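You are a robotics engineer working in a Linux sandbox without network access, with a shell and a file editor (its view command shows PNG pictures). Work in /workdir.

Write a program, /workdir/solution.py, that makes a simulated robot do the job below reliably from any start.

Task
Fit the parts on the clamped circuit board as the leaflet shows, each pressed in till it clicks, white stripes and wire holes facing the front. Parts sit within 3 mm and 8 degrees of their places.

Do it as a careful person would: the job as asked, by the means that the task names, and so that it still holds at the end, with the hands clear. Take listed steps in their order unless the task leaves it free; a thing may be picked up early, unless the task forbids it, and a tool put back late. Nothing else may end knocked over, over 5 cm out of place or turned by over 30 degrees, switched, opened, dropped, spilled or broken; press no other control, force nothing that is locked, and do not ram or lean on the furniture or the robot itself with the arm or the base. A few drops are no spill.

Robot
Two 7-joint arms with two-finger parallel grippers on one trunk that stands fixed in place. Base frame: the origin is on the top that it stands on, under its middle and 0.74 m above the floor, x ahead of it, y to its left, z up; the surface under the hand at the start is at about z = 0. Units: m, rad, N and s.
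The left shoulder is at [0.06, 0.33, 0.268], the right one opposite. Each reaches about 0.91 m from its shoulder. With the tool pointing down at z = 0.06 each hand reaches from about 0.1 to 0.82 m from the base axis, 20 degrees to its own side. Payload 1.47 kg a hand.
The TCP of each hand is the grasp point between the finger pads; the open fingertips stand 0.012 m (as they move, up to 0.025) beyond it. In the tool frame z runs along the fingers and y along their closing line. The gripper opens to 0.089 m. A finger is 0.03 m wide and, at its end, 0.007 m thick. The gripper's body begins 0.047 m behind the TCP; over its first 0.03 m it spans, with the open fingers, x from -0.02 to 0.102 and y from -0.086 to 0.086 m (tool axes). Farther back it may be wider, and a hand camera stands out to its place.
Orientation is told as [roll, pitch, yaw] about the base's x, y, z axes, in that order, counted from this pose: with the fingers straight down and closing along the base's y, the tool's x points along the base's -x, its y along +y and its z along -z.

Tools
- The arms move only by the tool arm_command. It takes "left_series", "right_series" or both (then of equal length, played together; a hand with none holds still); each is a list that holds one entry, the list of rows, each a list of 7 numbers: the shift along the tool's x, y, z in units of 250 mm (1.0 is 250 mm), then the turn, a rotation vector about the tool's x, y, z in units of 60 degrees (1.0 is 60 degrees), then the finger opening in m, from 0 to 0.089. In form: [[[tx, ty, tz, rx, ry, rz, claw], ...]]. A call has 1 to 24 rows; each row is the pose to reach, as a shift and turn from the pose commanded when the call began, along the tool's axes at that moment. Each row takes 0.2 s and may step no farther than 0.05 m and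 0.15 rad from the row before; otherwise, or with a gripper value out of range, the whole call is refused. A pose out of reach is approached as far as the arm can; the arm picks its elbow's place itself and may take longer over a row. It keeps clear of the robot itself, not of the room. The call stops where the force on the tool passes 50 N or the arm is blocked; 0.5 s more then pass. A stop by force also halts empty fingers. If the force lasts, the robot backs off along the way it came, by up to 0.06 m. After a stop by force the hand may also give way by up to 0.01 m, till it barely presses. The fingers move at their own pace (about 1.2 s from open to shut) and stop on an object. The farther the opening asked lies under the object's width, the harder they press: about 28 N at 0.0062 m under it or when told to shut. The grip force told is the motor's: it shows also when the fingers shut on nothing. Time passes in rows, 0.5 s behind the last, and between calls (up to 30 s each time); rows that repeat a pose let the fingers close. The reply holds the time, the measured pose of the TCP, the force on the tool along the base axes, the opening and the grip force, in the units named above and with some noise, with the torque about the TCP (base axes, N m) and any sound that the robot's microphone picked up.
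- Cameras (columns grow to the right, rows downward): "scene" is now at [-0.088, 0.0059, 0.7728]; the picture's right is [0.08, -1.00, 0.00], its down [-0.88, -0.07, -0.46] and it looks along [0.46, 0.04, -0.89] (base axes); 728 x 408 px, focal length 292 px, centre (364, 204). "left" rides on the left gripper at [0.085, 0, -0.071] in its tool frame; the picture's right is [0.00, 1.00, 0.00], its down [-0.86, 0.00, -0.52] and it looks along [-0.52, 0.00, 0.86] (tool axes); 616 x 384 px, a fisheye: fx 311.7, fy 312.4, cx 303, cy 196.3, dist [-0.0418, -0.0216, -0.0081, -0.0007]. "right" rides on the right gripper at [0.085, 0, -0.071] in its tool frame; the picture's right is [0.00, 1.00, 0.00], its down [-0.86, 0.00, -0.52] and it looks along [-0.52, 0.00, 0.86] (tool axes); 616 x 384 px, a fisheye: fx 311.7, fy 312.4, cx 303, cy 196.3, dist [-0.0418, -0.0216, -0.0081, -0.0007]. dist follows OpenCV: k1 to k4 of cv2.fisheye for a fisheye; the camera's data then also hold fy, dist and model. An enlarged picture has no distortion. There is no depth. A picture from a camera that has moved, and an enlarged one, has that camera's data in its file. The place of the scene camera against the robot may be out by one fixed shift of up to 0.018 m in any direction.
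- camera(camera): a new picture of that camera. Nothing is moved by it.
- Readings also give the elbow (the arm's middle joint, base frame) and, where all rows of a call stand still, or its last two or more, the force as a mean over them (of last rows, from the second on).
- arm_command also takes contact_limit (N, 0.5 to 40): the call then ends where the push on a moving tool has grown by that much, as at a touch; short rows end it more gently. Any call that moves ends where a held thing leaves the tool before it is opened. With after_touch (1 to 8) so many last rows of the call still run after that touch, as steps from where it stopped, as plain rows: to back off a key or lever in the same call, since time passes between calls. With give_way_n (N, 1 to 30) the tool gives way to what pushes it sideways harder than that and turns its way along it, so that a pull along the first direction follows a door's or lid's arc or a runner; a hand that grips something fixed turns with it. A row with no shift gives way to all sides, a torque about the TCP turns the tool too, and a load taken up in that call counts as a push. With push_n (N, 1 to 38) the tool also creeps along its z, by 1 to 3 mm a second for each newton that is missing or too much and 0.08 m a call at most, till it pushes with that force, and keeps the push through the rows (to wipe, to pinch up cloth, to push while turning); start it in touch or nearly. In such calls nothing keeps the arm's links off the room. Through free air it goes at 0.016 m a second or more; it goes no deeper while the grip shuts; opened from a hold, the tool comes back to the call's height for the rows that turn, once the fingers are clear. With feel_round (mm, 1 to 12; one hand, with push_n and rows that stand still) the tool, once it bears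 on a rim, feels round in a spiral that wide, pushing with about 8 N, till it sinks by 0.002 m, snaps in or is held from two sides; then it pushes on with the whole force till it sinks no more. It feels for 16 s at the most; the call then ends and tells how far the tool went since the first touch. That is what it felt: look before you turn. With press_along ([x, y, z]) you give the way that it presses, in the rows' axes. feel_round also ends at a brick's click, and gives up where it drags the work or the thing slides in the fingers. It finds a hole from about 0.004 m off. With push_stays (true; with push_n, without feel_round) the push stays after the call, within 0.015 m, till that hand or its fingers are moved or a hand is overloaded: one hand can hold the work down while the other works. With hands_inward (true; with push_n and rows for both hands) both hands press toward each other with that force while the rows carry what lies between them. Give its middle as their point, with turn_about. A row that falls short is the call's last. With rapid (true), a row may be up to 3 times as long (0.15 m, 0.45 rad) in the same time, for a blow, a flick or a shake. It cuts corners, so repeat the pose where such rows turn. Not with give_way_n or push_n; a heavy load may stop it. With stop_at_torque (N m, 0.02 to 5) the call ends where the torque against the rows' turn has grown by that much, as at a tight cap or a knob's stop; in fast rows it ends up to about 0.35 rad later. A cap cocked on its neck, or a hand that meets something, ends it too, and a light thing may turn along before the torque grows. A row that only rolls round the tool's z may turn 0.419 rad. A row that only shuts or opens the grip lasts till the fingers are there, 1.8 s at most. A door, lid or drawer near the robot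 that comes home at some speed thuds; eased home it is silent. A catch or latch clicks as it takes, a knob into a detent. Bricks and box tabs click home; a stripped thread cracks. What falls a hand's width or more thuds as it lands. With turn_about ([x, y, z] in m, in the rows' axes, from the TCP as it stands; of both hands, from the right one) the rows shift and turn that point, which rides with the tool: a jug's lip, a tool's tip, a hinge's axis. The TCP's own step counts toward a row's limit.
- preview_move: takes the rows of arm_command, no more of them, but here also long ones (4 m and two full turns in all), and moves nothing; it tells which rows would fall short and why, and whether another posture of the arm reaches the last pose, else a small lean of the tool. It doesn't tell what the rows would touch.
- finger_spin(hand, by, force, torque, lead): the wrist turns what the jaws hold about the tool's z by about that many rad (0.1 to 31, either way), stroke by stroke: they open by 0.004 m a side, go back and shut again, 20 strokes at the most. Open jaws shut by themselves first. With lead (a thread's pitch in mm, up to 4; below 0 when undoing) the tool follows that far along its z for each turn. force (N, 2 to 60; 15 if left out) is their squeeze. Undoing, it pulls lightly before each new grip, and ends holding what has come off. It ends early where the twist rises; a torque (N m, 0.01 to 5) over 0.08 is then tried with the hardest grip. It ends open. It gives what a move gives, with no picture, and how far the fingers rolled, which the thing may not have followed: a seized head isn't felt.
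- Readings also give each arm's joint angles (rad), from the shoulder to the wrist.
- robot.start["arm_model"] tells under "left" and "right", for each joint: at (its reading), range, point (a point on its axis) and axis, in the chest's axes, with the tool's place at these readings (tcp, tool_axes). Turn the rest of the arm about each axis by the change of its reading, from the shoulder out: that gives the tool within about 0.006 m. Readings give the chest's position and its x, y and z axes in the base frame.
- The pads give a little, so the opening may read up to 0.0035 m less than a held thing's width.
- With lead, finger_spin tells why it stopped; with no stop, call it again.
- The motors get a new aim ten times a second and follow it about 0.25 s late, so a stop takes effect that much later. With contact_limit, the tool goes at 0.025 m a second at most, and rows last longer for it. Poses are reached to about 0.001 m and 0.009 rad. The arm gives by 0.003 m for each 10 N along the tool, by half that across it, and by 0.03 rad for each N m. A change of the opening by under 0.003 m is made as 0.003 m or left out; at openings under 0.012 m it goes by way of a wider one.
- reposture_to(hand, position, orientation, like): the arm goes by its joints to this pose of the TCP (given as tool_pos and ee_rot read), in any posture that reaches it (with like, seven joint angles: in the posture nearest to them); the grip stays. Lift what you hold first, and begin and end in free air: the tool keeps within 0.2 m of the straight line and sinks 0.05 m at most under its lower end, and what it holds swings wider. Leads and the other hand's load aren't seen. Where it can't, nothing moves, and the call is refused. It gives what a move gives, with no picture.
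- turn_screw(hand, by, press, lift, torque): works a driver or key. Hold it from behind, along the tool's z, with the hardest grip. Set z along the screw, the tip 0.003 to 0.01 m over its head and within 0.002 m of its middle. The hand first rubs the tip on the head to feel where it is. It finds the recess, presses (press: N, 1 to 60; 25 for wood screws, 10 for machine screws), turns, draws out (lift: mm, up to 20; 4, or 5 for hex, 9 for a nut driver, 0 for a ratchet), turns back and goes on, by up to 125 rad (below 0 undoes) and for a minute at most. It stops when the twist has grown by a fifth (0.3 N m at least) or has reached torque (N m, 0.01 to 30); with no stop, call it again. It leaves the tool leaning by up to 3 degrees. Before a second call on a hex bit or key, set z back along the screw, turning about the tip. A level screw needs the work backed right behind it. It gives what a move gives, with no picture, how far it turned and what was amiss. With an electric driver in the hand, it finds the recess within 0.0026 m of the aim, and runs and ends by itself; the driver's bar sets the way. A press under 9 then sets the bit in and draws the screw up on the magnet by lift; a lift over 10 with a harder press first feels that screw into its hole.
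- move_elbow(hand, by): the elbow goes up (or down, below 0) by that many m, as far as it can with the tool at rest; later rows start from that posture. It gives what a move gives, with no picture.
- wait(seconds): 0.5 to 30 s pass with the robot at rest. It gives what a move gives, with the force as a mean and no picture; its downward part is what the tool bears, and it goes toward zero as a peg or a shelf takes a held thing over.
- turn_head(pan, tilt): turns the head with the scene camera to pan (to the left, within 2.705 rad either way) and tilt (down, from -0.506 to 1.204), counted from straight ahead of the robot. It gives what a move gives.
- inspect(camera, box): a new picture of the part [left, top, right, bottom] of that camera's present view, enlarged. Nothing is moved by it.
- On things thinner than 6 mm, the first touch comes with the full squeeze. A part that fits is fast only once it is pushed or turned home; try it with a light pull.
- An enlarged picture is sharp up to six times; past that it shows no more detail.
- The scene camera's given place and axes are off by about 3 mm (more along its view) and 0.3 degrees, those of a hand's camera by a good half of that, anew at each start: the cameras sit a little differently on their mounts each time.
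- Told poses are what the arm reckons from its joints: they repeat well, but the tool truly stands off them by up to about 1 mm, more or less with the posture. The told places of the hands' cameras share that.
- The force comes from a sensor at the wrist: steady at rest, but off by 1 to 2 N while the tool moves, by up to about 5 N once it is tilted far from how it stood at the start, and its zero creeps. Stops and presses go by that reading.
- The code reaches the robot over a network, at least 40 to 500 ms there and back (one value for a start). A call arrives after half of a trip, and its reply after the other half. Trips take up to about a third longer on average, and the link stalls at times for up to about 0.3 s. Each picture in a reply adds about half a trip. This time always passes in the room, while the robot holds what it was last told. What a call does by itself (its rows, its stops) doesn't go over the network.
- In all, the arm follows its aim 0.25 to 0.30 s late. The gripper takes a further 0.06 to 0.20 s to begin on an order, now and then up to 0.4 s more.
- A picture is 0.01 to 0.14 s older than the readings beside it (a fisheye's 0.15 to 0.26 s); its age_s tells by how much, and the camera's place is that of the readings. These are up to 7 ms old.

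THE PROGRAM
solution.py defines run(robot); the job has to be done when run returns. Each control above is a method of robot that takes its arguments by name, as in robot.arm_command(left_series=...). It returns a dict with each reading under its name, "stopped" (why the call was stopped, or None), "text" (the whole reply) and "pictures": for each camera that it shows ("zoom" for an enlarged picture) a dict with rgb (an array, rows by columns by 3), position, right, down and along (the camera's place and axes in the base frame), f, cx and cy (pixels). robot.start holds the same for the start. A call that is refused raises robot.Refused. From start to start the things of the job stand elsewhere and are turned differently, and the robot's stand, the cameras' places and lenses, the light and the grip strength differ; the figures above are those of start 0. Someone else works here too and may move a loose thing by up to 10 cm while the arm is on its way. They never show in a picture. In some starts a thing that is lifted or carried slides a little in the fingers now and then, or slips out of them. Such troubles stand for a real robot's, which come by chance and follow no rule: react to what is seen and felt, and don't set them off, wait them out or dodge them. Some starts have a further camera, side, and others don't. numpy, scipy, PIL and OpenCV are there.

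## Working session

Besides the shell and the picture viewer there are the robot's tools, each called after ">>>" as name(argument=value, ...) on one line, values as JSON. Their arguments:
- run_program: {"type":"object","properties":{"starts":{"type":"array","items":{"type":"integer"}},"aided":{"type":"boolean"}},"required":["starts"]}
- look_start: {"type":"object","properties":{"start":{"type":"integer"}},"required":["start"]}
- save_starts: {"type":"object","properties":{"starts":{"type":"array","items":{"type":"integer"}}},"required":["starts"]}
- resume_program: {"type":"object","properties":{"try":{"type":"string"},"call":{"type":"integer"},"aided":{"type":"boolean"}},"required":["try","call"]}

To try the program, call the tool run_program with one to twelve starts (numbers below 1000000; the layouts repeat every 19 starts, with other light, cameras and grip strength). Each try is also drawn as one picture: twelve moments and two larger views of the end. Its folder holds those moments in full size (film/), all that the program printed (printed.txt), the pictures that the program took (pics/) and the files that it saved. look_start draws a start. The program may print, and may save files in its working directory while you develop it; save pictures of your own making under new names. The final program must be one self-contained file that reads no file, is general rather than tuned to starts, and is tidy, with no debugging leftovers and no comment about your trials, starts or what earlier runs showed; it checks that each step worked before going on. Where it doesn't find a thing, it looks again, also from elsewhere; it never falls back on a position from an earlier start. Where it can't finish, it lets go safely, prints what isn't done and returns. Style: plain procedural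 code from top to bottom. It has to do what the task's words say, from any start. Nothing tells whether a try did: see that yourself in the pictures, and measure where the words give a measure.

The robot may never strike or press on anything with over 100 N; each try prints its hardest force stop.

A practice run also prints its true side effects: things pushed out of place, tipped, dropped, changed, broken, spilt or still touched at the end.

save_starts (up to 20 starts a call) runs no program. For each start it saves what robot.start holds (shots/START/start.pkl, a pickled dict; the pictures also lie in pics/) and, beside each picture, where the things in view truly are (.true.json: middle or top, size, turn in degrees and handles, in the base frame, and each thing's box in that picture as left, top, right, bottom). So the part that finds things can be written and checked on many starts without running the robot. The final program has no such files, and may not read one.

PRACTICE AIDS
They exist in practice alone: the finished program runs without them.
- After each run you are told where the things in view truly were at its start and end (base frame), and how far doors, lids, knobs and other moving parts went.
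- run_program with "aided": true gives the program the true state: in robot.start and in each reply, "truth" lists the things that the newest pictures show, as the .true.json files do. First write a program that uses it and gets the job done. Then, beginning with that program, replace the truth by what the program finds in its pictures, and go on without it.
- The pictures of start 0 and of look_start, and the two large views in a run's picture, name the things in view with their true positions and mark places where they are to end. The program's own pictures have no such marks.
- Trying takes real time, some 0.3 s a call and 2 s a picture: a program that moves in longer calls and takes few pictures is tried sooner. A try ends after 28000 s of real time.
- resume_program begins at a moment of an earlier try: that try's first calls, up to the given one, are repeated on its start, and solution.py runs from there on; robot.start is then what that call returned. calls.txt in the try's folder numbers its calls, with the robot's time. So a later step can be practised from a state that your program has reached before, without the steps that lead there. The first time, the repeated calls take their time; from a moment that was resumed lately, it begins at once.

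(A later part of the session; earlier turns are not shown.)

```bash
cd /workdir; cat src/a_head.py src/h_grasp.py
```

```text
"""Fit eleven through-hole parts on the clamped board, in the leaflet's order.

A lying part is taken by its pin end with one hand and passed to the other hand,
which takes it by its top. Poses come from fitting shape models to pictures.
A pose is a pair (position, rotation matrix); lengths are in m unless marked mm.
"""
import itertools

import cv2
import numpy as np
from scipy.optimize import least_squares
from scipy.sparse import csr_matrix
from scipy.spatial import ConvexHull
from scipy.spatial.transform import Rotation

MM = 0.001
HANDS = ("left", "right")
OTHER = {"left": "right", "right": "left"}
SIDE = {"left": 1, "right": -1}
UP = np.array([0.0, 0.0, 1.0])
TOOL_DOWN = np.diag([-1.0, 1.0, -1.0])


# ---------------------------------------------------------------- geometry

def turn(vector):
    return Rotation.from_rotvec(vector).as_matrix()


def turn_between(first, second):
    """Rotation vector, in the outer frame, that takes one rotation to the other."""
    return Rotation.from_matrix(second @ np.swapaxes(first, -1, -2)).as_rotvec()


def unit(vector):
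    vector = np.asarray(vector, float)
    return vector / (np.linalg.norm(vector, axis=-1, keepdims=True) + 1e-12)


def axes_from(x, z):
    """Rotation with the given z axis and its x axis as near to x as can be."""
    z = unit(z)
    x = unit(x - z * np.dot(x, z))
    return np.stack([x, np.cross(z, x), z], 1)


def compose(outer, inner):
    return outer[0] + outer[1] @ inner[0], outer[1] @ inner[1]


def invert(pose):
    return -pose[1].T @ pose[0], pose[1].T


def place(pose, points):
    return np.asarray(points) @ pose[1].T + pose[0]


def shifted(pose, by):
    return pose[0] + by, pose[1]


def box(pose, low, high):
    """Obstacle (middle, axes, half sizes) that spans low..high (mm) in a pose's frame."""
    low, high = np.array(low) * MM, np.array(high) * MM
    return place(pose, (low + high) / 2), pose[1], (high - low) / 2


def grown(boxes, margin):
    return [(middle, axes, half + margin) for middle, axes, half in boxes]


def box_distance(points, boxes):
    """Signed distance of each point to the nearest of the boxes."""
    nearest = np.full(points.shape[:-1], 1.0)
    for middle, axes, half in boxes:
        over = np.abs((points - middle) @ axes) - half
        outside = np.sqrt((np.maximum(over, 0) ** 2).sum(-1))
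        nearest = np.minimum(nearest, outside + np.minimum(over.max(-1), 0))
    return nearest


def corners_of(low, high):
    return np.array(list(itertools.product(*zip(low, high)))) * MM


def meets_boxes(eye, points, boxes):
    """Which of the lines of sight from an eye to the points, and a little beyond, meet one of the boxes."""
    met = np.zeros(points.shape[:-1], bool)
    for middle, axes, half in boxes:
        start, rate = (eye - middle) @ axes, (points - eye) @ axes + 1e-9
        near, far = (-half * np.sign(rate) - start) / rate, (half * np.sign(rate) - start) / rate
        met |= np.maximum(near.max(-1), 0) < np.minimum(far.min(-1), 1.04)
    return met


def meets_balls(eye, points, balls):
    """Which of the lines of sight from an eye to the points meet a ball (x, y, z, radius) that isn't close round the eye."""
    rays, met = unit(points - eye), np.zeros(points.shape[:-1], bool)
    for *middle, radius in balls:
        toward = middle - eye
        if toward @ toward > (radius + 0.02) ** 2:
            met |= rays @ toward > np.sqrt(toward @ toward - (radius + 0.003) ** 2)
    return met


# ---------------------------------------------------------------- taking hold of a part
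# A part is taken by its "top" (ready to be fitted), by its "foot" (to be passed to the other hand),
# or "anyhow" (to be laid down where there is more room).

FINGER_HALF = 0.016
HOVER = 0.045
ROCKING = 0.14 * np.array([1, 2, 3, 2, 1, 0, -1, -2, -3, -2, -1, 0] * 2)


def finger_points(widths, margin):
    """For each width, points in the room that the fingers sweep, counted from the middle between their tips."""
    x, side, share, level = np.array(list(itertools.product(np.linspace(-1, 1, 9), (1, -1), (0, 0.5, 1), range(5)))).T
    back, thickness = np.array([(0, 7), (5, 8), (11, 13), (22, 13), (35, 14)])[level.astype(int)].T * MM
    y = side * (np.asarray(widths)[:, None] / 2 + MM + share * (margin + thickness - MM))
    return np.stack(np.broadcast_arrays(x * FINGER_HALF, y, -back), -1)


def pinch(model, axes, tips):
    """For fingertip places in a part's frame: those places centred on what the pads meet, its widths and areas (mm2)."""
    faces = model["faces"]
    bearing = faces[:, 6] * (faces[:, 7] != PAINTS.index("pin"))
    x, y, z = (faces[:, :3] @ axes).T
    spots = tips @ axes
    inside = np.minimum(0.015 - np.abs(x - spots[:, :1]), spots[:, 2:] - MM - z)
    ends = [np.where(inside > -1.5 * MM, side * y, -1).max(1) for side in (1, -1)]
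    areas = [((inside > 1.5 * MM) & (side * y > end[:, None] - 0.6 * MM)) @ bearing for side, end in zip((1, -1), ends)]
    spots[:, 1] = (ends[0] - ends[1]) / 2
    return spots @ axes.T, ends[0] + ends[1], np.minimum(*areas)


def tip_places(kind, role, axes):
    """Fingertip places to try, in the part's frame, and a bonus for the deeper and more central ones."""
    model = MODELS[kind]
    if role == "top":
        heights = np.arange(max(0.008, model["top"] - 0.022), model["top"] - 0.006, MM)
        return np.outer(heights, UP), 30 * (model["top"] - heights)
    if role == "foot":
        depths = np.arange(0, 14, 0.5) * MM
        return UP * FOOT[kind] * MM + FINGER_HALF * axes[:, 0] + np.outer(depths, axes[:, 2]), 30 * depths
    across, depths = np.array(list(itertools.product(np.arange(-21, 22, 3), np.arange(-14, 13, 1.5)))).T * MM
    return UP * model["top"] / 2 + np.outer(across, axes[:, 0]) + np.outer(depths, axes[:, 2]), 15 * depths - 1500 * across ** 2


def grasp_attitudes(model, pose, role):
    """Ways of turning the hand to a part, as the tool's axes in the part's frame, each with its merit."""
    level = np.arctan2(pose[1][2, 0], -pose[1][2, 1])
    rolls = [turn(UP * roll) for roll in (level + np.arange(24) * np.pi / 12 if model["round"] else np.arange(4) * np.pi / 2)]
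    from_top = np.array([[0, 1, 0], [1, 0, 0], [0, 0, -1]])
    if role == "top":
        return [(roll @ from_top, 1) for roll in rolls]
    if role == "foot":
        return [(roll @ turn([slant - np.pi / 2, 0, 0]) @ from_top, 1 - 2.5 * abs(slant)) for roll in rolls for slant in (0, -0.2, 0.2)]
    angles = np.arange(16) * np.pi / 8
    across = [(roll @ turn([angle, 0, 0]) @ from_top, 0.6 * abs(np.sin(angle))) for roll in rolls for angle in angles]
    return across + [(turn(UP * (angle + level * model["round"])) @ turn([0, way, 0]) @ from_top, 0)
                     for angle in angles for way in (np.pi / 2, -np.pi / 2)]


def grasp_options(cell, thing, role):
    """The best grasp that is clear of the surroundings, for each way of turning the hand to the part."""
    model, pose = MODELS[thing["kind"]], thing["pose"]
    near = [other for other in obstacles(cell, thing) if box_distance(thing["point"], [other]) < 0.08]
    options = []
    for axes, merit in grasp_attitudes(model, pose, role):
        rotation = pose[1] @ axes
        tilt = np.arccos(np.clip(-rotation[2, 2], -1, 1))
        if tilt > 0.9:
            continue
        tips, bonus = tip_places(thing["kind"], role, axes)
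        tips, widths, areas = pinch(model, axes, tips)
        firm = areas >= 12
        tips, widths = place(pose, tips[firm]), widths[firm]
        merits = merit + np.minimum(areas[firm] / 100, 1) + bonus[firm] - tilt ** 2
        for place_tried, axes_tried in cell["attempted"]:
            merits -= (np.linalg.norm(tips - place_tried, axis=1) < 0.012) * (np.linalg.norm(rotation - axes_tried) < 0.25)
        found = []
        for margin in (0.007, 0.0035) if firm.any() else ():
            points = tips[:, None] + finger_points(widths, margin) @ rotation.T
            gaps = box_distance(points, near).min(1)
            rated = merits + 60 * margin + 120 * np.minimum(gaps, 0.005)
            rated[(gaps < 1.2 * MM) | (points[..., 2].min(1) < 1.3 * MM)] = -np.inf
            k = rated.argmax()
            tool = tips[k] - finger_reach(widths[k]) * rotation[:, 2], rotation
            found.append({"merit": rated[k], "tool": tool, "tips": tips[k], "width": widths[k],
                          "opening": widths[k] + 2 * margin, "role": role})
        options += sorted((option for option in found if option["merit"] > -np.inf), key=lambda option: -option["merit"])[:1]
    return options


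def block_holding(cell, thing):
    """The kitting block in which a pin of an upright part sticks, or None."""
    pins = place(thing["pose"], np.array([(x, y, -PIN_LENGTH / 2) for x, y in SHAPES[thing["kind"]][1]]) * MM)
    for block in cell["blocks"]:
        if thing["pose"][1][2, 2] > 0.9 and box_distance(pins, [block]).min() < 1.5 * MM:
            return block
    return None


def rocked(tool, point, angle):
    """A tool pose tipped round a point toward one of its fingers."""
    rotation = turn(angle * unit(np.cross(tool[1][:, 1], UP)))
    return point + rotation @ (tool[0] - point), rotation @ tool[1]


def holding_ways(cell, hand, thing, pulling):
    """Postures and poses for pressing shut fingertips on the block that holds a part, clear of the other arm's posture."""
    middle, axes, half = block_holding(cell, thing)
    points = place((middle, axes), list(itertools.product(np.linspace(-0.08, 0.08, 7), np.linspace(-0.055, 0.055, 5), [half[2]])))
    away = np.linalg.norm(points - thing["pose"][0], axis=1)
    usable = (away > 0.055) & (box_distance(points, [other["box"] for other in cell["loose"]]) > 0.025)
    shut, shoulder = dict(cell, width={**cell["width"], hand: 0}), cell["arm"][hand]["points"][0]
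    for point in points[usable][np.argsort(away[usable] + 0.5 * np.linalg.norm(points[usable] - shoulder, axis=1))][:12]:
        homeward = unit((shoulder - point) * (1, 1, 0))
        for aside, lean, roll in itertools.product((0, -0.5, 0.5, -1.1, 1.1), (0.6, 0.95), (0, np.pi)):
            rotation = axes_from(UP, -UP * np.cos(lean) - turn(UP * aside) @ homeward * np.sin(lean)) @ turn(UP * roll)
            tool = backed_off((point + UP * FINGER_HALF * np.sin(lean), rotation), finger_reach(0))
            found = find_posture(shut, hand, [shifted(tool, 0.04 * UP), tool], pulling)
            if found and found[0] < 3 and clearance(shut, hand, found[1], [], pulling)[0] > 0.025:
                yield found[1], tool


def plan_grasp(cell, thing, roles):
    """The best grasp in one of the roles, with the hand that can make it; or None."""
    stuck = block_holding(cell, thing) is not None
    options = [option for role in roles for option in grasp_options(cell, thing, role)
               if not stuck or abs(option["tool"][1][2, 1]) < 0.1]
    plans = []
    for option in sorted(options, key=lambda option: -option["merit"])[:40]:
        if plans and option["merit"] < max(plan["merit"] for plan in plans):
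            break
        way = [backed_off(option["tool"], HOVER), option["tool"]]
        way += [rocked(option["tool"], thing["pose"][0], angle) for angle in (ROCKING.min(), ROCKING.max()) if stuck]
        for hand in HANDS:
            trial = dict(cell, width={**cell["width"], hand: option["opening"]})
            found = find_posture(trial, hand, way)
            if found and (not stuck or any(holding_ways(trial, OTHER[hand], thing, found[1]))):
                cost = 0.3 * found[0] + 0.05 * is_parked(cell, hand) + 0.3 * abs(thing["point"][1] - 0.3 * SIDE[hand])
                plans.append(dict(option, hand=hand, way=way, stuck=stuck, merit=option["merit"] - cost))
    return max(plans, key=lambda plan: plan["merit"], default=None)


def stiffness(axes, shift, twist):
    """A hold for refine: so stiff along and about each of three axes."""
    zero = np.zeros((3, 3))
    return np.block([[axes @ np.diag(shift) @ axes.T, zero], [zero, 1e-4 * axes @ np.diag(twist) @ axes.T]])


def squared_up(model, pose, width):
    """A part's pose in the tool frame once the pads have turned its faces to them and pushed it to the middle."""
    closing = pose[1][1].copy()
    if model["round"] and abs(closing[2]) < 0.7:
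        closing[2] = 0
    else:
        closing[np.abs(closing) < np.abs(closing).max()] = 0
    rotation = turn(np.cross(pose[1] @ unit(closing), [0, 1, 0])) @ pose[1]
    pose = place(pose, model["middle"]) - rotation @ model["middle"], rotation
    centred, widths, _ = pinch(model, rotation.T, place(invert(pose), [UP * finger_reach(width)]))
    return shifted(pose, -place(pose, centred[0]) * (0, 1, 0) * (widths[0] > 0))


def grip(cell, hand, kind, pose, width):
    """Shut the fingers on the part at a pose; True if they come to rest at its width."""
    in_hand = squared_up(MODELS[kind], compose(invert(tool_pose(cell, hand)), pose), width)
    reached = set_fingers(cell, hand, 0)
    cell["holds"][hand] = {"kind": kind, "pose": in_hand}
    debug("grip", hand, kind, round(width, 4), reached, cell["reading"][hand + "_grasp_force"])
    return width - 0.004 < reached < width + 0.0025


def still_holds(cell, hand):
    """Whether the part is still between the fingers; if not, the table has to be surveyed again."""
    if cell["holds"][hand] and cell["width"][hand] < 0.004:
        debug("LOST", hand, cell["holds"][hand]["kind"], tool_pose(cell, hand)[0])
        cell["holds"][hand], cell["stale"] = None, True
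    return cell["holds"][hand] is not None


def let_go(cell, hand, opening):
    set_fingers(cell, hand, min(opening, OPEN))
    cell["holds"][hand] = None
    withdraw(cell, hand, HOVER)


def hold_down(cell, hand, thing):
    """Press on the block that holds a part, and keep pressing; True if the hand bears on it."""
    set_fingers(cell, hand, 0)
    for joints, tool in itertools.islice(holding_ways(cell, hand, thing, joints_of(cell, OTHER[hand])), 6):
        if travel(cell, hand, joints, shifted(tool, 0.04 * UP)):
            slide(cell, hand, shifted(tool, 0.003 * UP))
            press(cell, hand, 22, push_stays=True)
            return wrench(cell, hand)[0, 2] > 10
    return False


def pull_out(cell, thing, plan):
    """Rock a part out of its block, gripping it anew each round, while the other hand holds the block down.

    True if the part is free and in the hand.
    """
    hand, pose, tool = plan["hand"], thing["pose"], tool_pose(cell, plan["hand"])
    unloaded, free = wrench(cell, hand), False
    room = plan["tips"][2] - FINGER_HALF * abs(tool[1][2, 0]) - pose[0][2]
    deep = shifted(tool, -UP * np.clip(room - 0.004, 0, 0.008))
    rows = [row_between(deep, shifted(rocked(deep, pose[0], angle), rise * UP))
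            for angle, rise in zip(ROCKING, np.linspace(0.004, 0.01, len(ROCKING)))]
    pressed = hold_down(cell, OTHER[hand], thing)
    for _ in range(12 if pressed else 0):
        set_fingers(cell, hand, plan["width"] + 0.008)
        slide(cell, hand, deep)
        grip(cell, hand, thing["kind"], shifted(pose, -0.003 * UP), plan["width"])
        command(cell, hand, rows)
        debug("rocked", wrench(cell, hand) - unloaded, cell["width"], cell["reading"]["stopped"])
        free = cell["width"][hand] > 0.004 and (np.linalg.norm(wrench(cell, hand) - unloaded, axis=1) < (1.2, 0.08)).all()
        if free:
            lift(cell, hand, 0.02)
            break
    else:
        set_fingers(cell, hand, plan["opening"])
    if not is_parked(cell, OTHER[hand]):
        withdraw(cell, OTHER[hand], HOVER)
        park(cell, OTHER[hand])
    return free


def pick(cell, thing, plan):
    """Take a part as planned, after a last look at it, and lift it; True if the hand holds it and nothing else."""
    hand, model = plan["hand"], MODELS[thing["kind"]]
    grasp = compose(invert(thing["pose"]), plan["tool"])
    cell["attempted"].append((plan["tips"], plan["tool"][1]))
    set_fingers(cell, hand, plan["opening"])
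    if not go_to(cell, hand, plan["way"]):
        return False
    view, unloaded = look(cell, hand, thing["point"], 0.04), wrench(cell, hand)
    score, pose = best_fit(model, [thing["pose"]], [view], (2.5, 1.2, 0.6), stiffness(np.eye(3), (0.2, 0.2, 300), (300, 300, 30)))
    debug("last look", model, thing["pose"], pose, score, view)
    if score < 0.3 * LEAST_EVIDENCE:
        return False
    tool = shifted(plan["tool"], (compose(pose, grasp)[0] - plan["tool"][0]) * (1, 1, 0))
    if not close_in(cell, hand, tool, HOVER - 0.01):
        return False
    if pull_out(cell, thing, plan) if plan["stuck"] else grip(cell, hand, thing["kind"], pose, plan["width"]):
        lift(cell, hand, 0.06)
        debug("load", wrench(cell, hand) - unloaded)
        if (unloaded - wrench(cell, hand))[0, 2] < 1.4 or box_distance(thing["point"], cell["blocks"]) > 0.025:
            forget(cell, thing)
            return still_holds(cell, hand)
        slide(cell, hand, tool, step=0.005, contact_limit=8)
        cell["stale"] = True
    let_go(cell, hand, max(plan["opening"], cell["width"][hand] + 0.006))
    return False


def look_in_hand(cell, hand, also=None):
    """Measure how the part sits in the fingers. Returns the picture, which may show a further point; None if it is gone."""
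    held, tool = cell["holds"][hand], tool_pose(cell, hand)
    model = MODELS[held["kind"]]
    middle = place(compose(tool, held["pose"]), model["middle"])
    view = look(cell, hand, middle if also is None else (middle + also) / 2, 0.036 if also is None else 0.048)
    if not still_holds(cell, hand):
        return None
    tool = view["tool"]
    pose = compose(tool, held["pose"])
    middle = place(pose, model["middle"])
    by_top = abs(held["pose"][1][2, 2]) > 0.7
    hold = stiffness(tool[1], (1.5, 10, 1.5), (3 if model["round"] and not by_top else 300, 3, 3 if model["round"] and by_top else 300))
    score, fitted = best_fit(model, [pose], [view], (1.5, 0.8, 0.5), hold)
    slips = [compose((middle + tool[1] @ (x, 0, z), turn(angle * tool[1][:, 1])), shifted(pose, -middle))
             for x, z, angle in itertools.product((-0.003, 0, 0.003), (-0.003, 0, 0.003, 0.006), (-0.25, 0, 0.25))]
    slipped = best_fit(model, slips, [view], (2, 1, 0.5), hold)
    debug("slipped", round(score), round(slipped[0]))
    if slipped[0] > score + 8:
        score, fitted = slipped
    skews = [compose((middle, turn(angle * tool[1][:, axis])), shifted(fitted, -middle)) for axis in (0, 2) for angle in (-0.15, 0.15)]
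    skewed = best_fit(model, skews, [view], (2, 1, 0.5), stiffness(tool[1], (1.5, 10, 1.5), (3, 3, 3)))
    debug("skewed", round(score), round(skewed[0]))
    if skewed[0] > score + 15:
        score, fitted = skewed
    if by_top or model["round"]:
        rolls = np.arange(1, 12) * np.pi / 6 if model["round"] else [np.pi]
        rolled = best_fit(model, [compose(fitted, (np.zeros(3), turn(UP * roll))) for roll in rolls], [view], (1, 0.5), hold)
        debug("rolled", round(score), round(rolled[0]))
        only_lettering_differs = held["kind"] == "film capacitor"
        if rolled[0] > score + (0 if only_lettering_differs else 10):
            score, fitted = rolled
    debug("in hand", model, pose, fitted, score, view)
    held["pose"] = compose(invert(tool), fitted)
    return view


def free_places(cell, hand):
    """Places on the mat with room all round and well within reach; near ones that were not used before come first."""
    points = np.array(list(itertools.product(np.arange(0.18, 0.56, 0.02), np.arange(-0.56, 0.57, 0.02), [0.005])))
    merit = np.minimum(box_distance(points, obstacles(cell) + grown(cell["tall"], 0.08)), 0.065)
    merit -= 0.04 * np.linalg.norm(points - tool_pose(cell, hand)[0], axis=1)
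    for arm in cell["arm"].values():
        merit -= 0.5 * np.maximum(0, 0.27 - np.linalg.norm((points - arm["points"][0])[:, :2], axis=1))
    for used, _ in cell["attempted"][-3:]:
        merit -= 0.02 * (np.linalg.norm(points - used, axis=1) < 0.06)
    return points[np.argsort(-merit)[:150:3]] * (1, 1, 0)


def resting_lean(held):
    """How far to lean the tool about its closing line for a held part to rest on a side, or on four pins."""
    rotation = held["pose"][1]
    if MODELS[held["kind"]]["round"]:
        sides = [np.cross(rotation[:, 2], [0, 1, 0]) if abs(rotation[1, 2]) < 0.5 else UP]
    else:
        sides = [side for side in rotation.T[:2] if abs(side[1]) < 0.5]
    sides += [-side for side in sides]
    if len(SHAPES[held["kind"]][1]) == 4 and abs(rotation[1, 2]) < 0.5:
        sides.append(-rotation[:, 2])
    return np.clip(min((np.arctan2(side[0], side[2]) for side in sides), key=abs), -0.8, 0.8)


def put_down(cell, hand):
    """Lay what a hand holds on a free place, as nearly flat as the grasp allows, and let go."""
    if not still_holds(cell, hand):
        return
    held = cell["holds"][hand]
    model, lean = MODELS[held["kind"]], resting_lean(held)
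    width = cell["width"][hand]
    solid = np.vstack([place(held["pose"], model["corners"]), finger_points([width], 0)[0] + UP * finger_reach(width)])
    for point in free_places(cell, hand):
        plans = []
        for heading in np.arange(8) * np.pi / 4:
            rotation = turn(UP * heading) @ TOOL_DOWN @ turn([0, -lean, 0])
            tool = point - rotation @ place(held["pose"], model["middle"]) * (1, 1, 0) - UP * (solid @ rotation[2]).min(), rotation
            found = find_posture(cell, hand, [shifted(tool, 0.05 * UP), shifted(tool, 0.002 * UP)])
            if found:
                plans.append((found[0], tool))
        tool = min(plans, key=lambda plan: plan[0])[1] if plans else None
        if tool and go_to(cell, hand, [shifted(tool, 0.05 * UP), shifted(tool, 0.002 * UP)]):
            slide(cell, hand, shifted(tool, 0.012 * UP))
            slide(cell, hand, shifted(tool, -0.003 * UP), step=0.003, contact_limit=4)
            cell["loose"].append(dict(as_thing(held["kind"], compose(tool, held["pose"])), point=point + 0.012 * UP))
            break
    else:
        tool = tool_pose(cell, hand)
        slide(cell, hand, shifted(tool, -UP * tool[0][2]), step=0.01, contact_limit=4)
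        cell["stale"] = True
    debug("put down", hand, tool[0])
    let_go(cell, hand, width + 0.014)
```

```bash
cd /workdir; cat src/i_fit.py src/g_find.py
```

```text
# ---------------------------------------------------------------- passing a part on and fitting it

def hand_over(cell, giver):
    """Pass a part that is held by its foot to the other hand, which takes it by its top; True if that holds it."""
    taker, held = OTHER[giver], cell["holds"][giver]
    model, side = MODELS[held["kind"]], SIDE[giver]
    rotation = turn([0, 1.05, 0]) @ axes_from(np.array([0, side, -1.0]), [0, -side, -1])
    crossed = np.array([[0, 0, 1], [0, -1, 0], [1, 0, 0]])

    def taking():
        """The taker's pose in the giver's tool frame, and the width and area that it would hold."""
        tips = np.array([-FINGER_HALF - 0.002, 0, place(held["pose"], UP * (model["top"] - 0.005))[2]])
        _, widths, areas = pinch(model, held["pose"][1].T @ crossed, place(invert(held["pose"]), tips[None]))
        width = np.clip(widths[0], 0.01, 0.05)
        return backed_off((tips, crossed), finger_reach(width)), width, areas[0]

    relative, width, _ = taking()
    set_fingers(cell, taker, width + 0.014)
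    for height in (0.1, 0.125, 0.15):
        station = backed_off((np.array([max(0.18, cell["board"][0][0] - 0.145), 0, height]), rotation), 0.02)
        meeting = compose(station, relative)
        ways = {giver: [station, backed_off(station, HOVER)], taker: [backed_off(meeting, HOVER), meeting]}
        if all(find_posture(cell, hand, poses) for hand, poses in ways.items()):
            break
    if not (all(go_to(cell, hand, poses) and still_holds(cell, giver) for hand, poses in ways.items()) and look_in_hand(cell, giver)):
        return False
    relative, width, area = taking()
    debug("taking", relative[0] / MM, width, area)
    if area < 12 or held["pose"][1][0, 2] > -0.88:
        return False
    if not (close_in(cell, taker, compose(tool_pose(cell, giver), relative), 0.025) and still_holds(cell, giver)):
        withdraw(cell, taker, HOVER)
        return False
    if not grip(cell, taker, held["kind"], compose(tool_pose(cell, giver), held["pose"]), width):
        let_go(cell, taker, width + 0.02)
        return False
    let_go(cell, giver, cell["width"][giver] + 0.014)
    park(cell, giver)
    return still_holds(cell, taker)


def seat_on(board, index):
    _, x, y = PLACES[index]
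    return compose(board, (np.array([x, y, 0]) * MM, np.eye(3)))


def over_seat(cell, hand, seat, height):
    """The tool pose that puts the held part so high over its seat."""
    return compose(shifted(seat, height * UP), invert(cell["holds"][hand]["pose"]))


def height_over(cell, hand, seat):
    return compose(tool_pose(cell, hand), cell["holds"][hand]["pose"])[0][2] - seat[0][2]


def take_aim(cell, hand, index):
    """Hold the part over its place and measure both in one picture; returns the seat's pose, or None."""
    held, seat = cell["holds"][hand], seat_on(cell["board"], index)
    if held["kind"] == "ring choke" and held["pose"][1][0, 1] > 0:
        held["pose"] = compose(held["pose"], (np.zeros(3), turn(UP * np.pi)))
    for _ in range(3):
        hover = over_seat(cell, hand, seat, 0.02)
        if np.linalg.norm(tool_pose(cell, hand)[0] - hover[0]) > 0.02 or np.linalg.norm(tool_pose(cell, hand)[1] - hover[1]) > 0.3:
            if tool_pose(cell, hand)[0][2] < 0.1:
                lift(cell, hand, 0.04)
            if not (go_to(cell, hand, [shifted(hover, 0.045 * UP), shifted(hover, -0.015 * UP)]) and still_holds(cell, hand)):
                return None
        slide(cell, hand, hover, step=0.012)
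        view = look_in_hand(cell, hand, seat[0])
        if view is None:
            return None
        holes, pixels = find_rings(view, cell["board"], HOLES, 4)
        board, count = fit_board(view, cell["board"], holes, pixels, (0.05, 0.05, 10, 3))
        seat = seat_on(board, index)
        debug("aim", count, (seat[0] - seat_on(cell["board"], index)[0]) / MM)
        aimed = over_seat(cell, hand, seat, 0.02)
        if np.linalg.norm(aimed[0] - hover[0]) < 0.003 and np.linalg.norm(turn_between(aimed[1], hover[1])) < 0.08:
            break
    return seat


def press(cell, hand, force, **options):
    """Push straight down with a force; True if a click was heard."""
    down = (-UP @ tool_pose(cell, hand)[1]).tolist()
    reply = command(cell, hand, np.zeros((3, 6)), push_n=force, press_along=down, **options)
    debug("press", reply["stopped"], reply.get("heard"), reply.get(f"the {hand} tool went since the first touch"), reply[hand + "_contact_force"])
    return heard_click(reply)


def heard_click(reply):
    return any(word in str(reply.get("heard")) for word in ("snap", "click"))


def standing_height(cell, hand, kind, seat):
    """How high over its seat a part stands that the hand has let go of, or None if it isn't there."""
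    model = MODELS[kind]
    view = look(cell, hand, place(seat, model["middle"]), 0.04)
    starts = [shifted(seat, height * MM * UP) for height in (0, 2.5, 5)]
    score, pose = best_fit(model, starts, [view], (1.5, 0.8, 0.5), stiffness(np.eye(3), (100, 100, 0.1), (200, 200, 200)))
    debug("standing", model, seat, pose, score, view)
    return pose[0][2] - seat[0][2] if score > 0.5 * LEAST_EVIDENCE else None


def push_home(cell, hand, kind, seat):
    """Press on a part's top with the shut fingertips; True if it clicks or is down."""
    rotation = axes_from(tool_pose(cell, hand)[1][:, 0], -UP)
    on_top = backed_off((seat[0] + UP * MODELS[kind]["top"], rotation), finger_reach(0))
    slide(cell, hand, backed_off(on_top, 0.03))
    set_fingers(cell, hand, 0)
    slide(cell, hand, backed_off(on_top, 0.008))
    clicked = heard_click(slide(cell, hand, backed_off(on_top, -0.012), step=0.001, contact_limit=36))
    debug("fingertips", clicked, cell["reading"]["stopped"], (tool_pose(cell, hand)[0] - on_top[0]) / MM, cell["reading"][hand + "_contact_force"])
    withdraw(cell, hand, HOVER)
    set_fingers(cell, hand, 0.05)
    height = standing_height(cell, hand, kind, seat)
    return clicked or (height is not None and height < 0.001)


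def insert(cell, hand, index):
    """Fit the held part at its place; True once it has clicked home."""
    kind = PLACES[index][0]
    for _ in range(3):
        seat = take_aim(cell, hand, index)
        if seat is None:
            return False
        blocked = slide(cell, hand, over_seat(cell, hand, seat, (PIN_LENGTH + 2) * MM), step=0.005, contact_limit=5)["stopped"]
        if not still_holds(cell, hand):
            return False
        if blocked and height_over(cell, hand, seat) > 0.011:
            cell["stale"] = True
            break
        clicked = press(cell, hand, 22, feel_round=4)
        debug("height", height_over(cell, hand, seat) / MM, (tool_pose(cell, hand)[0] - over_seat(cell, hand, seat, 0)[0]) / MM)
        if clicked or (look_in_hand(cell, hand) and height_over(cell, hand, seat) < 0.004):
            let_go(cell, hand, cell["width"][hand] + 0.008)
            if clicked or (standing_height(cell, hand, kind, seat) is not None and push_home(cell, hand, kind, seat)):
                return True
            cell["stale"] = True
        if not still_holds(cell, hand):
            break
        lift(cell, hand, 0.012)
    lift(cell, hand, 0.04)
    return False


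def fit_part(cell, index):
    """Find, take and fit the part for one place, beginning anew after a mishap; True if it is fitted."""
    kind, missed = PLACES[index][0], 0
    cell["failed"], cell["shyness"] = {hand: [] for hand in HANDS}, 0
    cell["to fit"] = list(dict.fromkeys(later for later, _, _ in PLACES[index:]))
    for _ in range(10):
        thing = find_part(cell, kind)
        if thing is None:
            return False
        plan = (missed % 3 < 2 and plan_grasp(cell, thing, ("top", "foot"))) or plan_grasp(cell, thing, ("anyhow",))
        debug("plan", kind, plan and {k: v for k, v in plan.items() if k not in ("tool", "way")})
        if not (plan and pick(cell, thing, plan)):
            missed += 1
        elif plan["role"] != "anyhow":
            hand = plan["hand"]
            if plan["role"] == "foot":
                hand = OTHER[hand] if hand_over(cell, hand) else None
            if hand and insert(cell, hand, index):
                cell["fitted"].append(as_thing(kind, seat_on(cell["board"], index)))
                return True
        if cell["holds"]["left"] or cell["holds"]["right"]:
            missed = 0
        for hand in HANDS:
            put_down(cell, hand)
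    return False


def new_cell(robot):
    """All that the program knows; till it has looked, the whole table counts as cluttered."""
    start = robot.start
    cell = {"robot": robot, "lens": start["pictures"], "arm": {hand: read_arm(start, hand) for hand in HANDS},
            "asked": dict.fromkeys(HANDS, OPEN), "holds": dict.fromkeys(HANDS), "mount": dict.fromkeys(HANDS, CAMERA_AT),
            "mat": dict.fromkeys(HANDS), "scene error": np.zeros(3), "rounds": 0, "stale": False,
            "tall": [box(standing(0, 0), (520, -400, 0), (800, 400, 270))],
            "low": [box(standing(0, 0), (-1000, -1000, 0), (1000, 1000, 60))], "loose": [], "fitted": [],
            "attempted": [], "failed": {hand: [] for hand in HANDS}, "shyness": 0}
    note(cell, start)
    return cell


def out_of_place(cell):
    """The kinds of the fitted parts that don't show at their places in a last look over the board."""
    gone = []
    for low, high in ((-92, -2), (47, 96)):
        parts = [part for part, (_, x, _) in zip(cell["fitted"], PLACES) if low <= x <= high]
        views = two_views(cell, place(cell["board"], np.array([(low + high) / 2, 0, 15]) * MM), 0.085) if parts else []
        for part in parts if views else []:
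            own = [{key: value for key, value in view.items() if key != "paints"} for view in views]
            score, pose = best_fit(MODELS[part["kind"]], [part["pose"]], own, (1.5, 0.8, 0.5), stiffness(np.eye(3), (3, 3, 3), (300, 300, 300)))
            debug("closing", part["kind"], round(score), (pose[0] - part["pose"][0]) / MM)
            if score < -LEAST_EVIDENCE:
                gone.append(part["kind"])
    return gone


def fit_parts(cell):
    """Fit the parts in the leaflet's order, ending at one that can't be fitted; returns the kinds that are missing."""
    try:
        for index in range(len(cell["fitted"]), len(PLACES)):
            debug("=====", index, cell)
            if not fit_part(cell, index):
                break
    except cell["robot"].Refused as refusal:
        print("The robot refused a move:", refusal)
        for hand in HANDS:
            put_down(cell, hand)
    missing = out_of_place(cell) + [kind for kind, _, _ in PLACES[len(cell["fitted"]):]]
    for hand in HANDS:
        park(cell, hand)
    return missing


def run(robot):
    cell = new_cell(robot)
    if not learn_cell(cell):
        print("Not done: the circuit board was not found, so no part is fitted.")
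        return
    missing = fit_parts(cell)
    print("Not done: " + ", ".join(missing) + " not fitted." if missing else "All parts are fitted and clicked home.")


# ---------------------------------------------------------------- picking out one part

# Seen from above: size (mm), shares of orange, yellow and blue, and brightness against the mat.
LOOKS = {"mains terminal": (22, 0.95, 0, 0, 0), "output terminal": (20, 0, 0, 0, 0.17),
         "dimming module": (25, 0, 0, 0, 0.45), "film capacitor": (27, 0, 0.8, 0, 0.1),
         "output capacitor": (22, 0, 0, 0.7, -0.2), "ring choke": (26, 0.4, 0.07, 0, -0.45),
         "transistor cooler": (36, 0, 0, 0, 0.1), "transformer": (38, 0, 0.5, 0, -0.2),
         "bulk capacitor": (30, 0, 0, 0, -0.45)}
UPRIGHT_LOOKS = {"bulk capacitor": (21, 0, 0, 0, 0.4), "output capacitor": (16, 0, 0, 0.3, 0.3)}
LEAST_EVIDENCE = 22
SURE_EVIDENCE = 42


def unlikeness(spot, kind):
    looks = LOOKS[kind], UPRIGHT_LOOKS.get(kind, LOOKS[kind])
    return (np.linalg.norm(np.subtract(spot["looks"], looks) / (7, 0.2, 0.2, 0.2, 0.25), axis=1) + (0, 1.5)).min()


def as_thing(kind, pose):
    model = MODELS[kind]
    return {"kind": kind, "pose": pose, "point": place(pose, model["middle"]), "tried": set(),
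            "box": box(pose, model["low"] / MM, model["high"] / MM)}


def forget(cell, thing):
    cell["loose"] = [other for other in cell["loose"] if other is not thing]


def in_sight(cell, eye, point):
    """Whether neither the furniture nor the robot's trunk hides the surroundings of a point."""
    around = point + 0.02 * np.vstack([np.eye(3)[:2], -np.eye(3)[:2]])
    trunk = trunk_balls(cell)
    trunk = trunk[trunk[:, 2] > 0.04]
    return not (meets_boxes(eye, around, grown(cell["tall"], -0.012)) | meets_balls(eye, around, trunk - (0, 0, 0, 0.01))).any()


def two_views(cell, point, radius):
    """Two pictures of a place from above, taken by the hand that gets there best; none if no hand does."""
    plans, roomy = [], dict(cell, tall=grown(cell["tall"], 0.012))
    for lean, distance in ((0.35, 0.19), (0.1, 0.22), (0.7, 0.2), (-0.2, 0.25), (1.0, 0.22)):
        for hand, heading in itertools.product(HANDS, np.arange(6) * np.pi / 3):
            pose = aim_pose(point, heading, lean, distance)
            poses = [shifted(pose, side * 0.045 * pose[1][:, 1]) for side in (1, -1)]
            if all(in_sight(cell, place(pose, CAMERA_AT), point) for pose in poses):
                found = find_posture(dict(roomy, width={**cell["width"], hand: OPEN}), hand, poses)
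                if found:
                    plans.append((found[0] - 1.5 * SIDE[hand] * point[1] - 0.2 * is_parked(cell, OTHER[hand]), hand, poses))
        for _, hand, poses in sorted(plans, key=lambda plan: plan[0])[:3]:
            set_fingers(cell, hand, OPEN)
            if go_to(cell, hand, poses):
                first = look(cell, hand, point, radius)
                slide(cell, hand, poses[1])
                return [first, look(cell, hand, point, radius)]
    return []


def plausible_kinds(cell, wanted, views, point):
    """The kinds yet to be fitted that what shows near a point could be mistaken for, if it may be the wanted one."""
    seen = [colours(crop(view, point, 1.0, 28)) for view in views]
    areas = np.array([sum(layers[name].sum() for layers in seen) / len(seen) for name in ("orange", "yellow", "blue")])
    if min((1 - layers["mat"]).sum() for layers in seen) < 80:
        return []
    marks = {kind: np.array(LOOKS[kind][1:4]) > 0.3 for kind in cell["to fit"]}
    kinds = [kind for kind, mark in marks.items() if (areas[mark] > 25).all()
             and (not marks[wanted].any() or (mark == marks[wanted]).all())]
    return kinds if wanted in kinds else []


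def examine(cell, wanted, points, enough):
    """The part that shows best near some points, as (evidence, pose, kind); it stops at one that shows well enough."""
    middle = np.mean(points, 0)
    views = two_views(cell, middle, 0.035 + np.abs(points - middle).max())
    sunk_blocks = [(middle - PIN_LENGTH * MM * UP, axes, half) for middle, axes, half in cell["blocks"]]
    solids = [TABLE] + fixture_boxes(cell["board"]) + sunk_blocks + fitted_boxes(cell)
    best = -np.inf, None, None
    for point in points if views else []:
        kinds = plausible_kinds(cell, wanted, views, point)
        if kinds:
            best = max(best, locate(kinds, views, point, solids), key=lambda fit: fit[0])
        if best[0] > enough:
            break
    debug("examine", wanted, middle, best, views)
    return best


def enter(cell, kind, pose):
    """Put a recognised part on the list of loose things, in place of the spots that it explains."""
    thing = as_thing(kind, pose)
    footprint = [(thing["box"][0], thing["box"][1], thing["box"][2] + 0.006)]
    cell["loose"] = [other for other in cell["loose"]
                     if box_distance(other["point"] + np.outer([0, 0.012, 0.024], UP), footprint).min() > 0] + [thing]
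    return thing


def search_spots(cell, kind, limit):
    """Look closely at the loose things that are not too unlike a kind, till one proves to be of it."""
    def rank(spot):
        if kind in spot["tried"] or spot["kind"] not in (None, kind):
            return np.inf
        if spot["kind"]:
            return 0.3
        doubt = unlikeness(spot, kind) + max(0, 3 - 6 * spot["strength"])
        doubt += 3 * (box_distance(spot["point"], cell["tall"]) < 0.02 or spot["point"][0] < 0.04)
        return doubt * (0.3 if spot.get("fresh") else 1) * (0.3 if floor_under(cell, spot["point"]) > 0.02 else 1)

    around = 0.018 * np.array([(0, 0, 0), (1, 0, 0), (-1, 0, 0), (0, 1, 0), (0, -1, 0)])
    for _ in range(7):
        if cell["stale"]:
            survey_again(cell)
        spot = min(cell["loose"], key=rank, default=None)
        if spot is None or rank(spot) > limit:
            break
        expected = spot["kind"] or (not spot.get("fresh") and rank(spot) < 2)
        spot["tried"].add(kind)
        score, pose, found = examine(cell, kind, spot["point"] + around, SURE_EVIDENCE)
        if score > LEAST_EVIDENCE:
            thing = enter(cell, found, pose)
            if found == kind:
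                return thing
        elif expected:
            cell["stale"] = True
    return None


def search_fixture(cell, kind, sections):
    """Look over sections of the fixture, against which a colourless part doesn't stand out from afar."""
    for xs, height in sections:
        points = np.array(list(itertools.product(xs, np.arange(-56, 57, 28), [height]))) * MM
        score, pose, found = examine(cell, kind, place(shifted(cell["board"], -UP * BOARD_TOP), points), 1.5 * SURE_EVIDENCE)
        if score > SURE_EVIDENCE:
            thing = enter(cell, found, pose)
            if found == kind:
                return thing
    return None


def find_part(cell, kind):
    """A loose part of a kind with its pose; where none shows, the table and the fixture are searched again."""
    ends = [((-137,), 18), ((137,), 18)]
    board = [((x - 28, x, x + 28), 36) for x in (-84, 0, 84)]
    for limit, sections in ((3.5, ends), (5.0, board), (8.0, ends)):
        thing = search_spots(cell, kind, limit) or search_fixture(cell, kind, sections)
        if thing:
            return thing
        cell["stale"] = True
        if sections is board:
            cell["loose"] = []
    return None
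```

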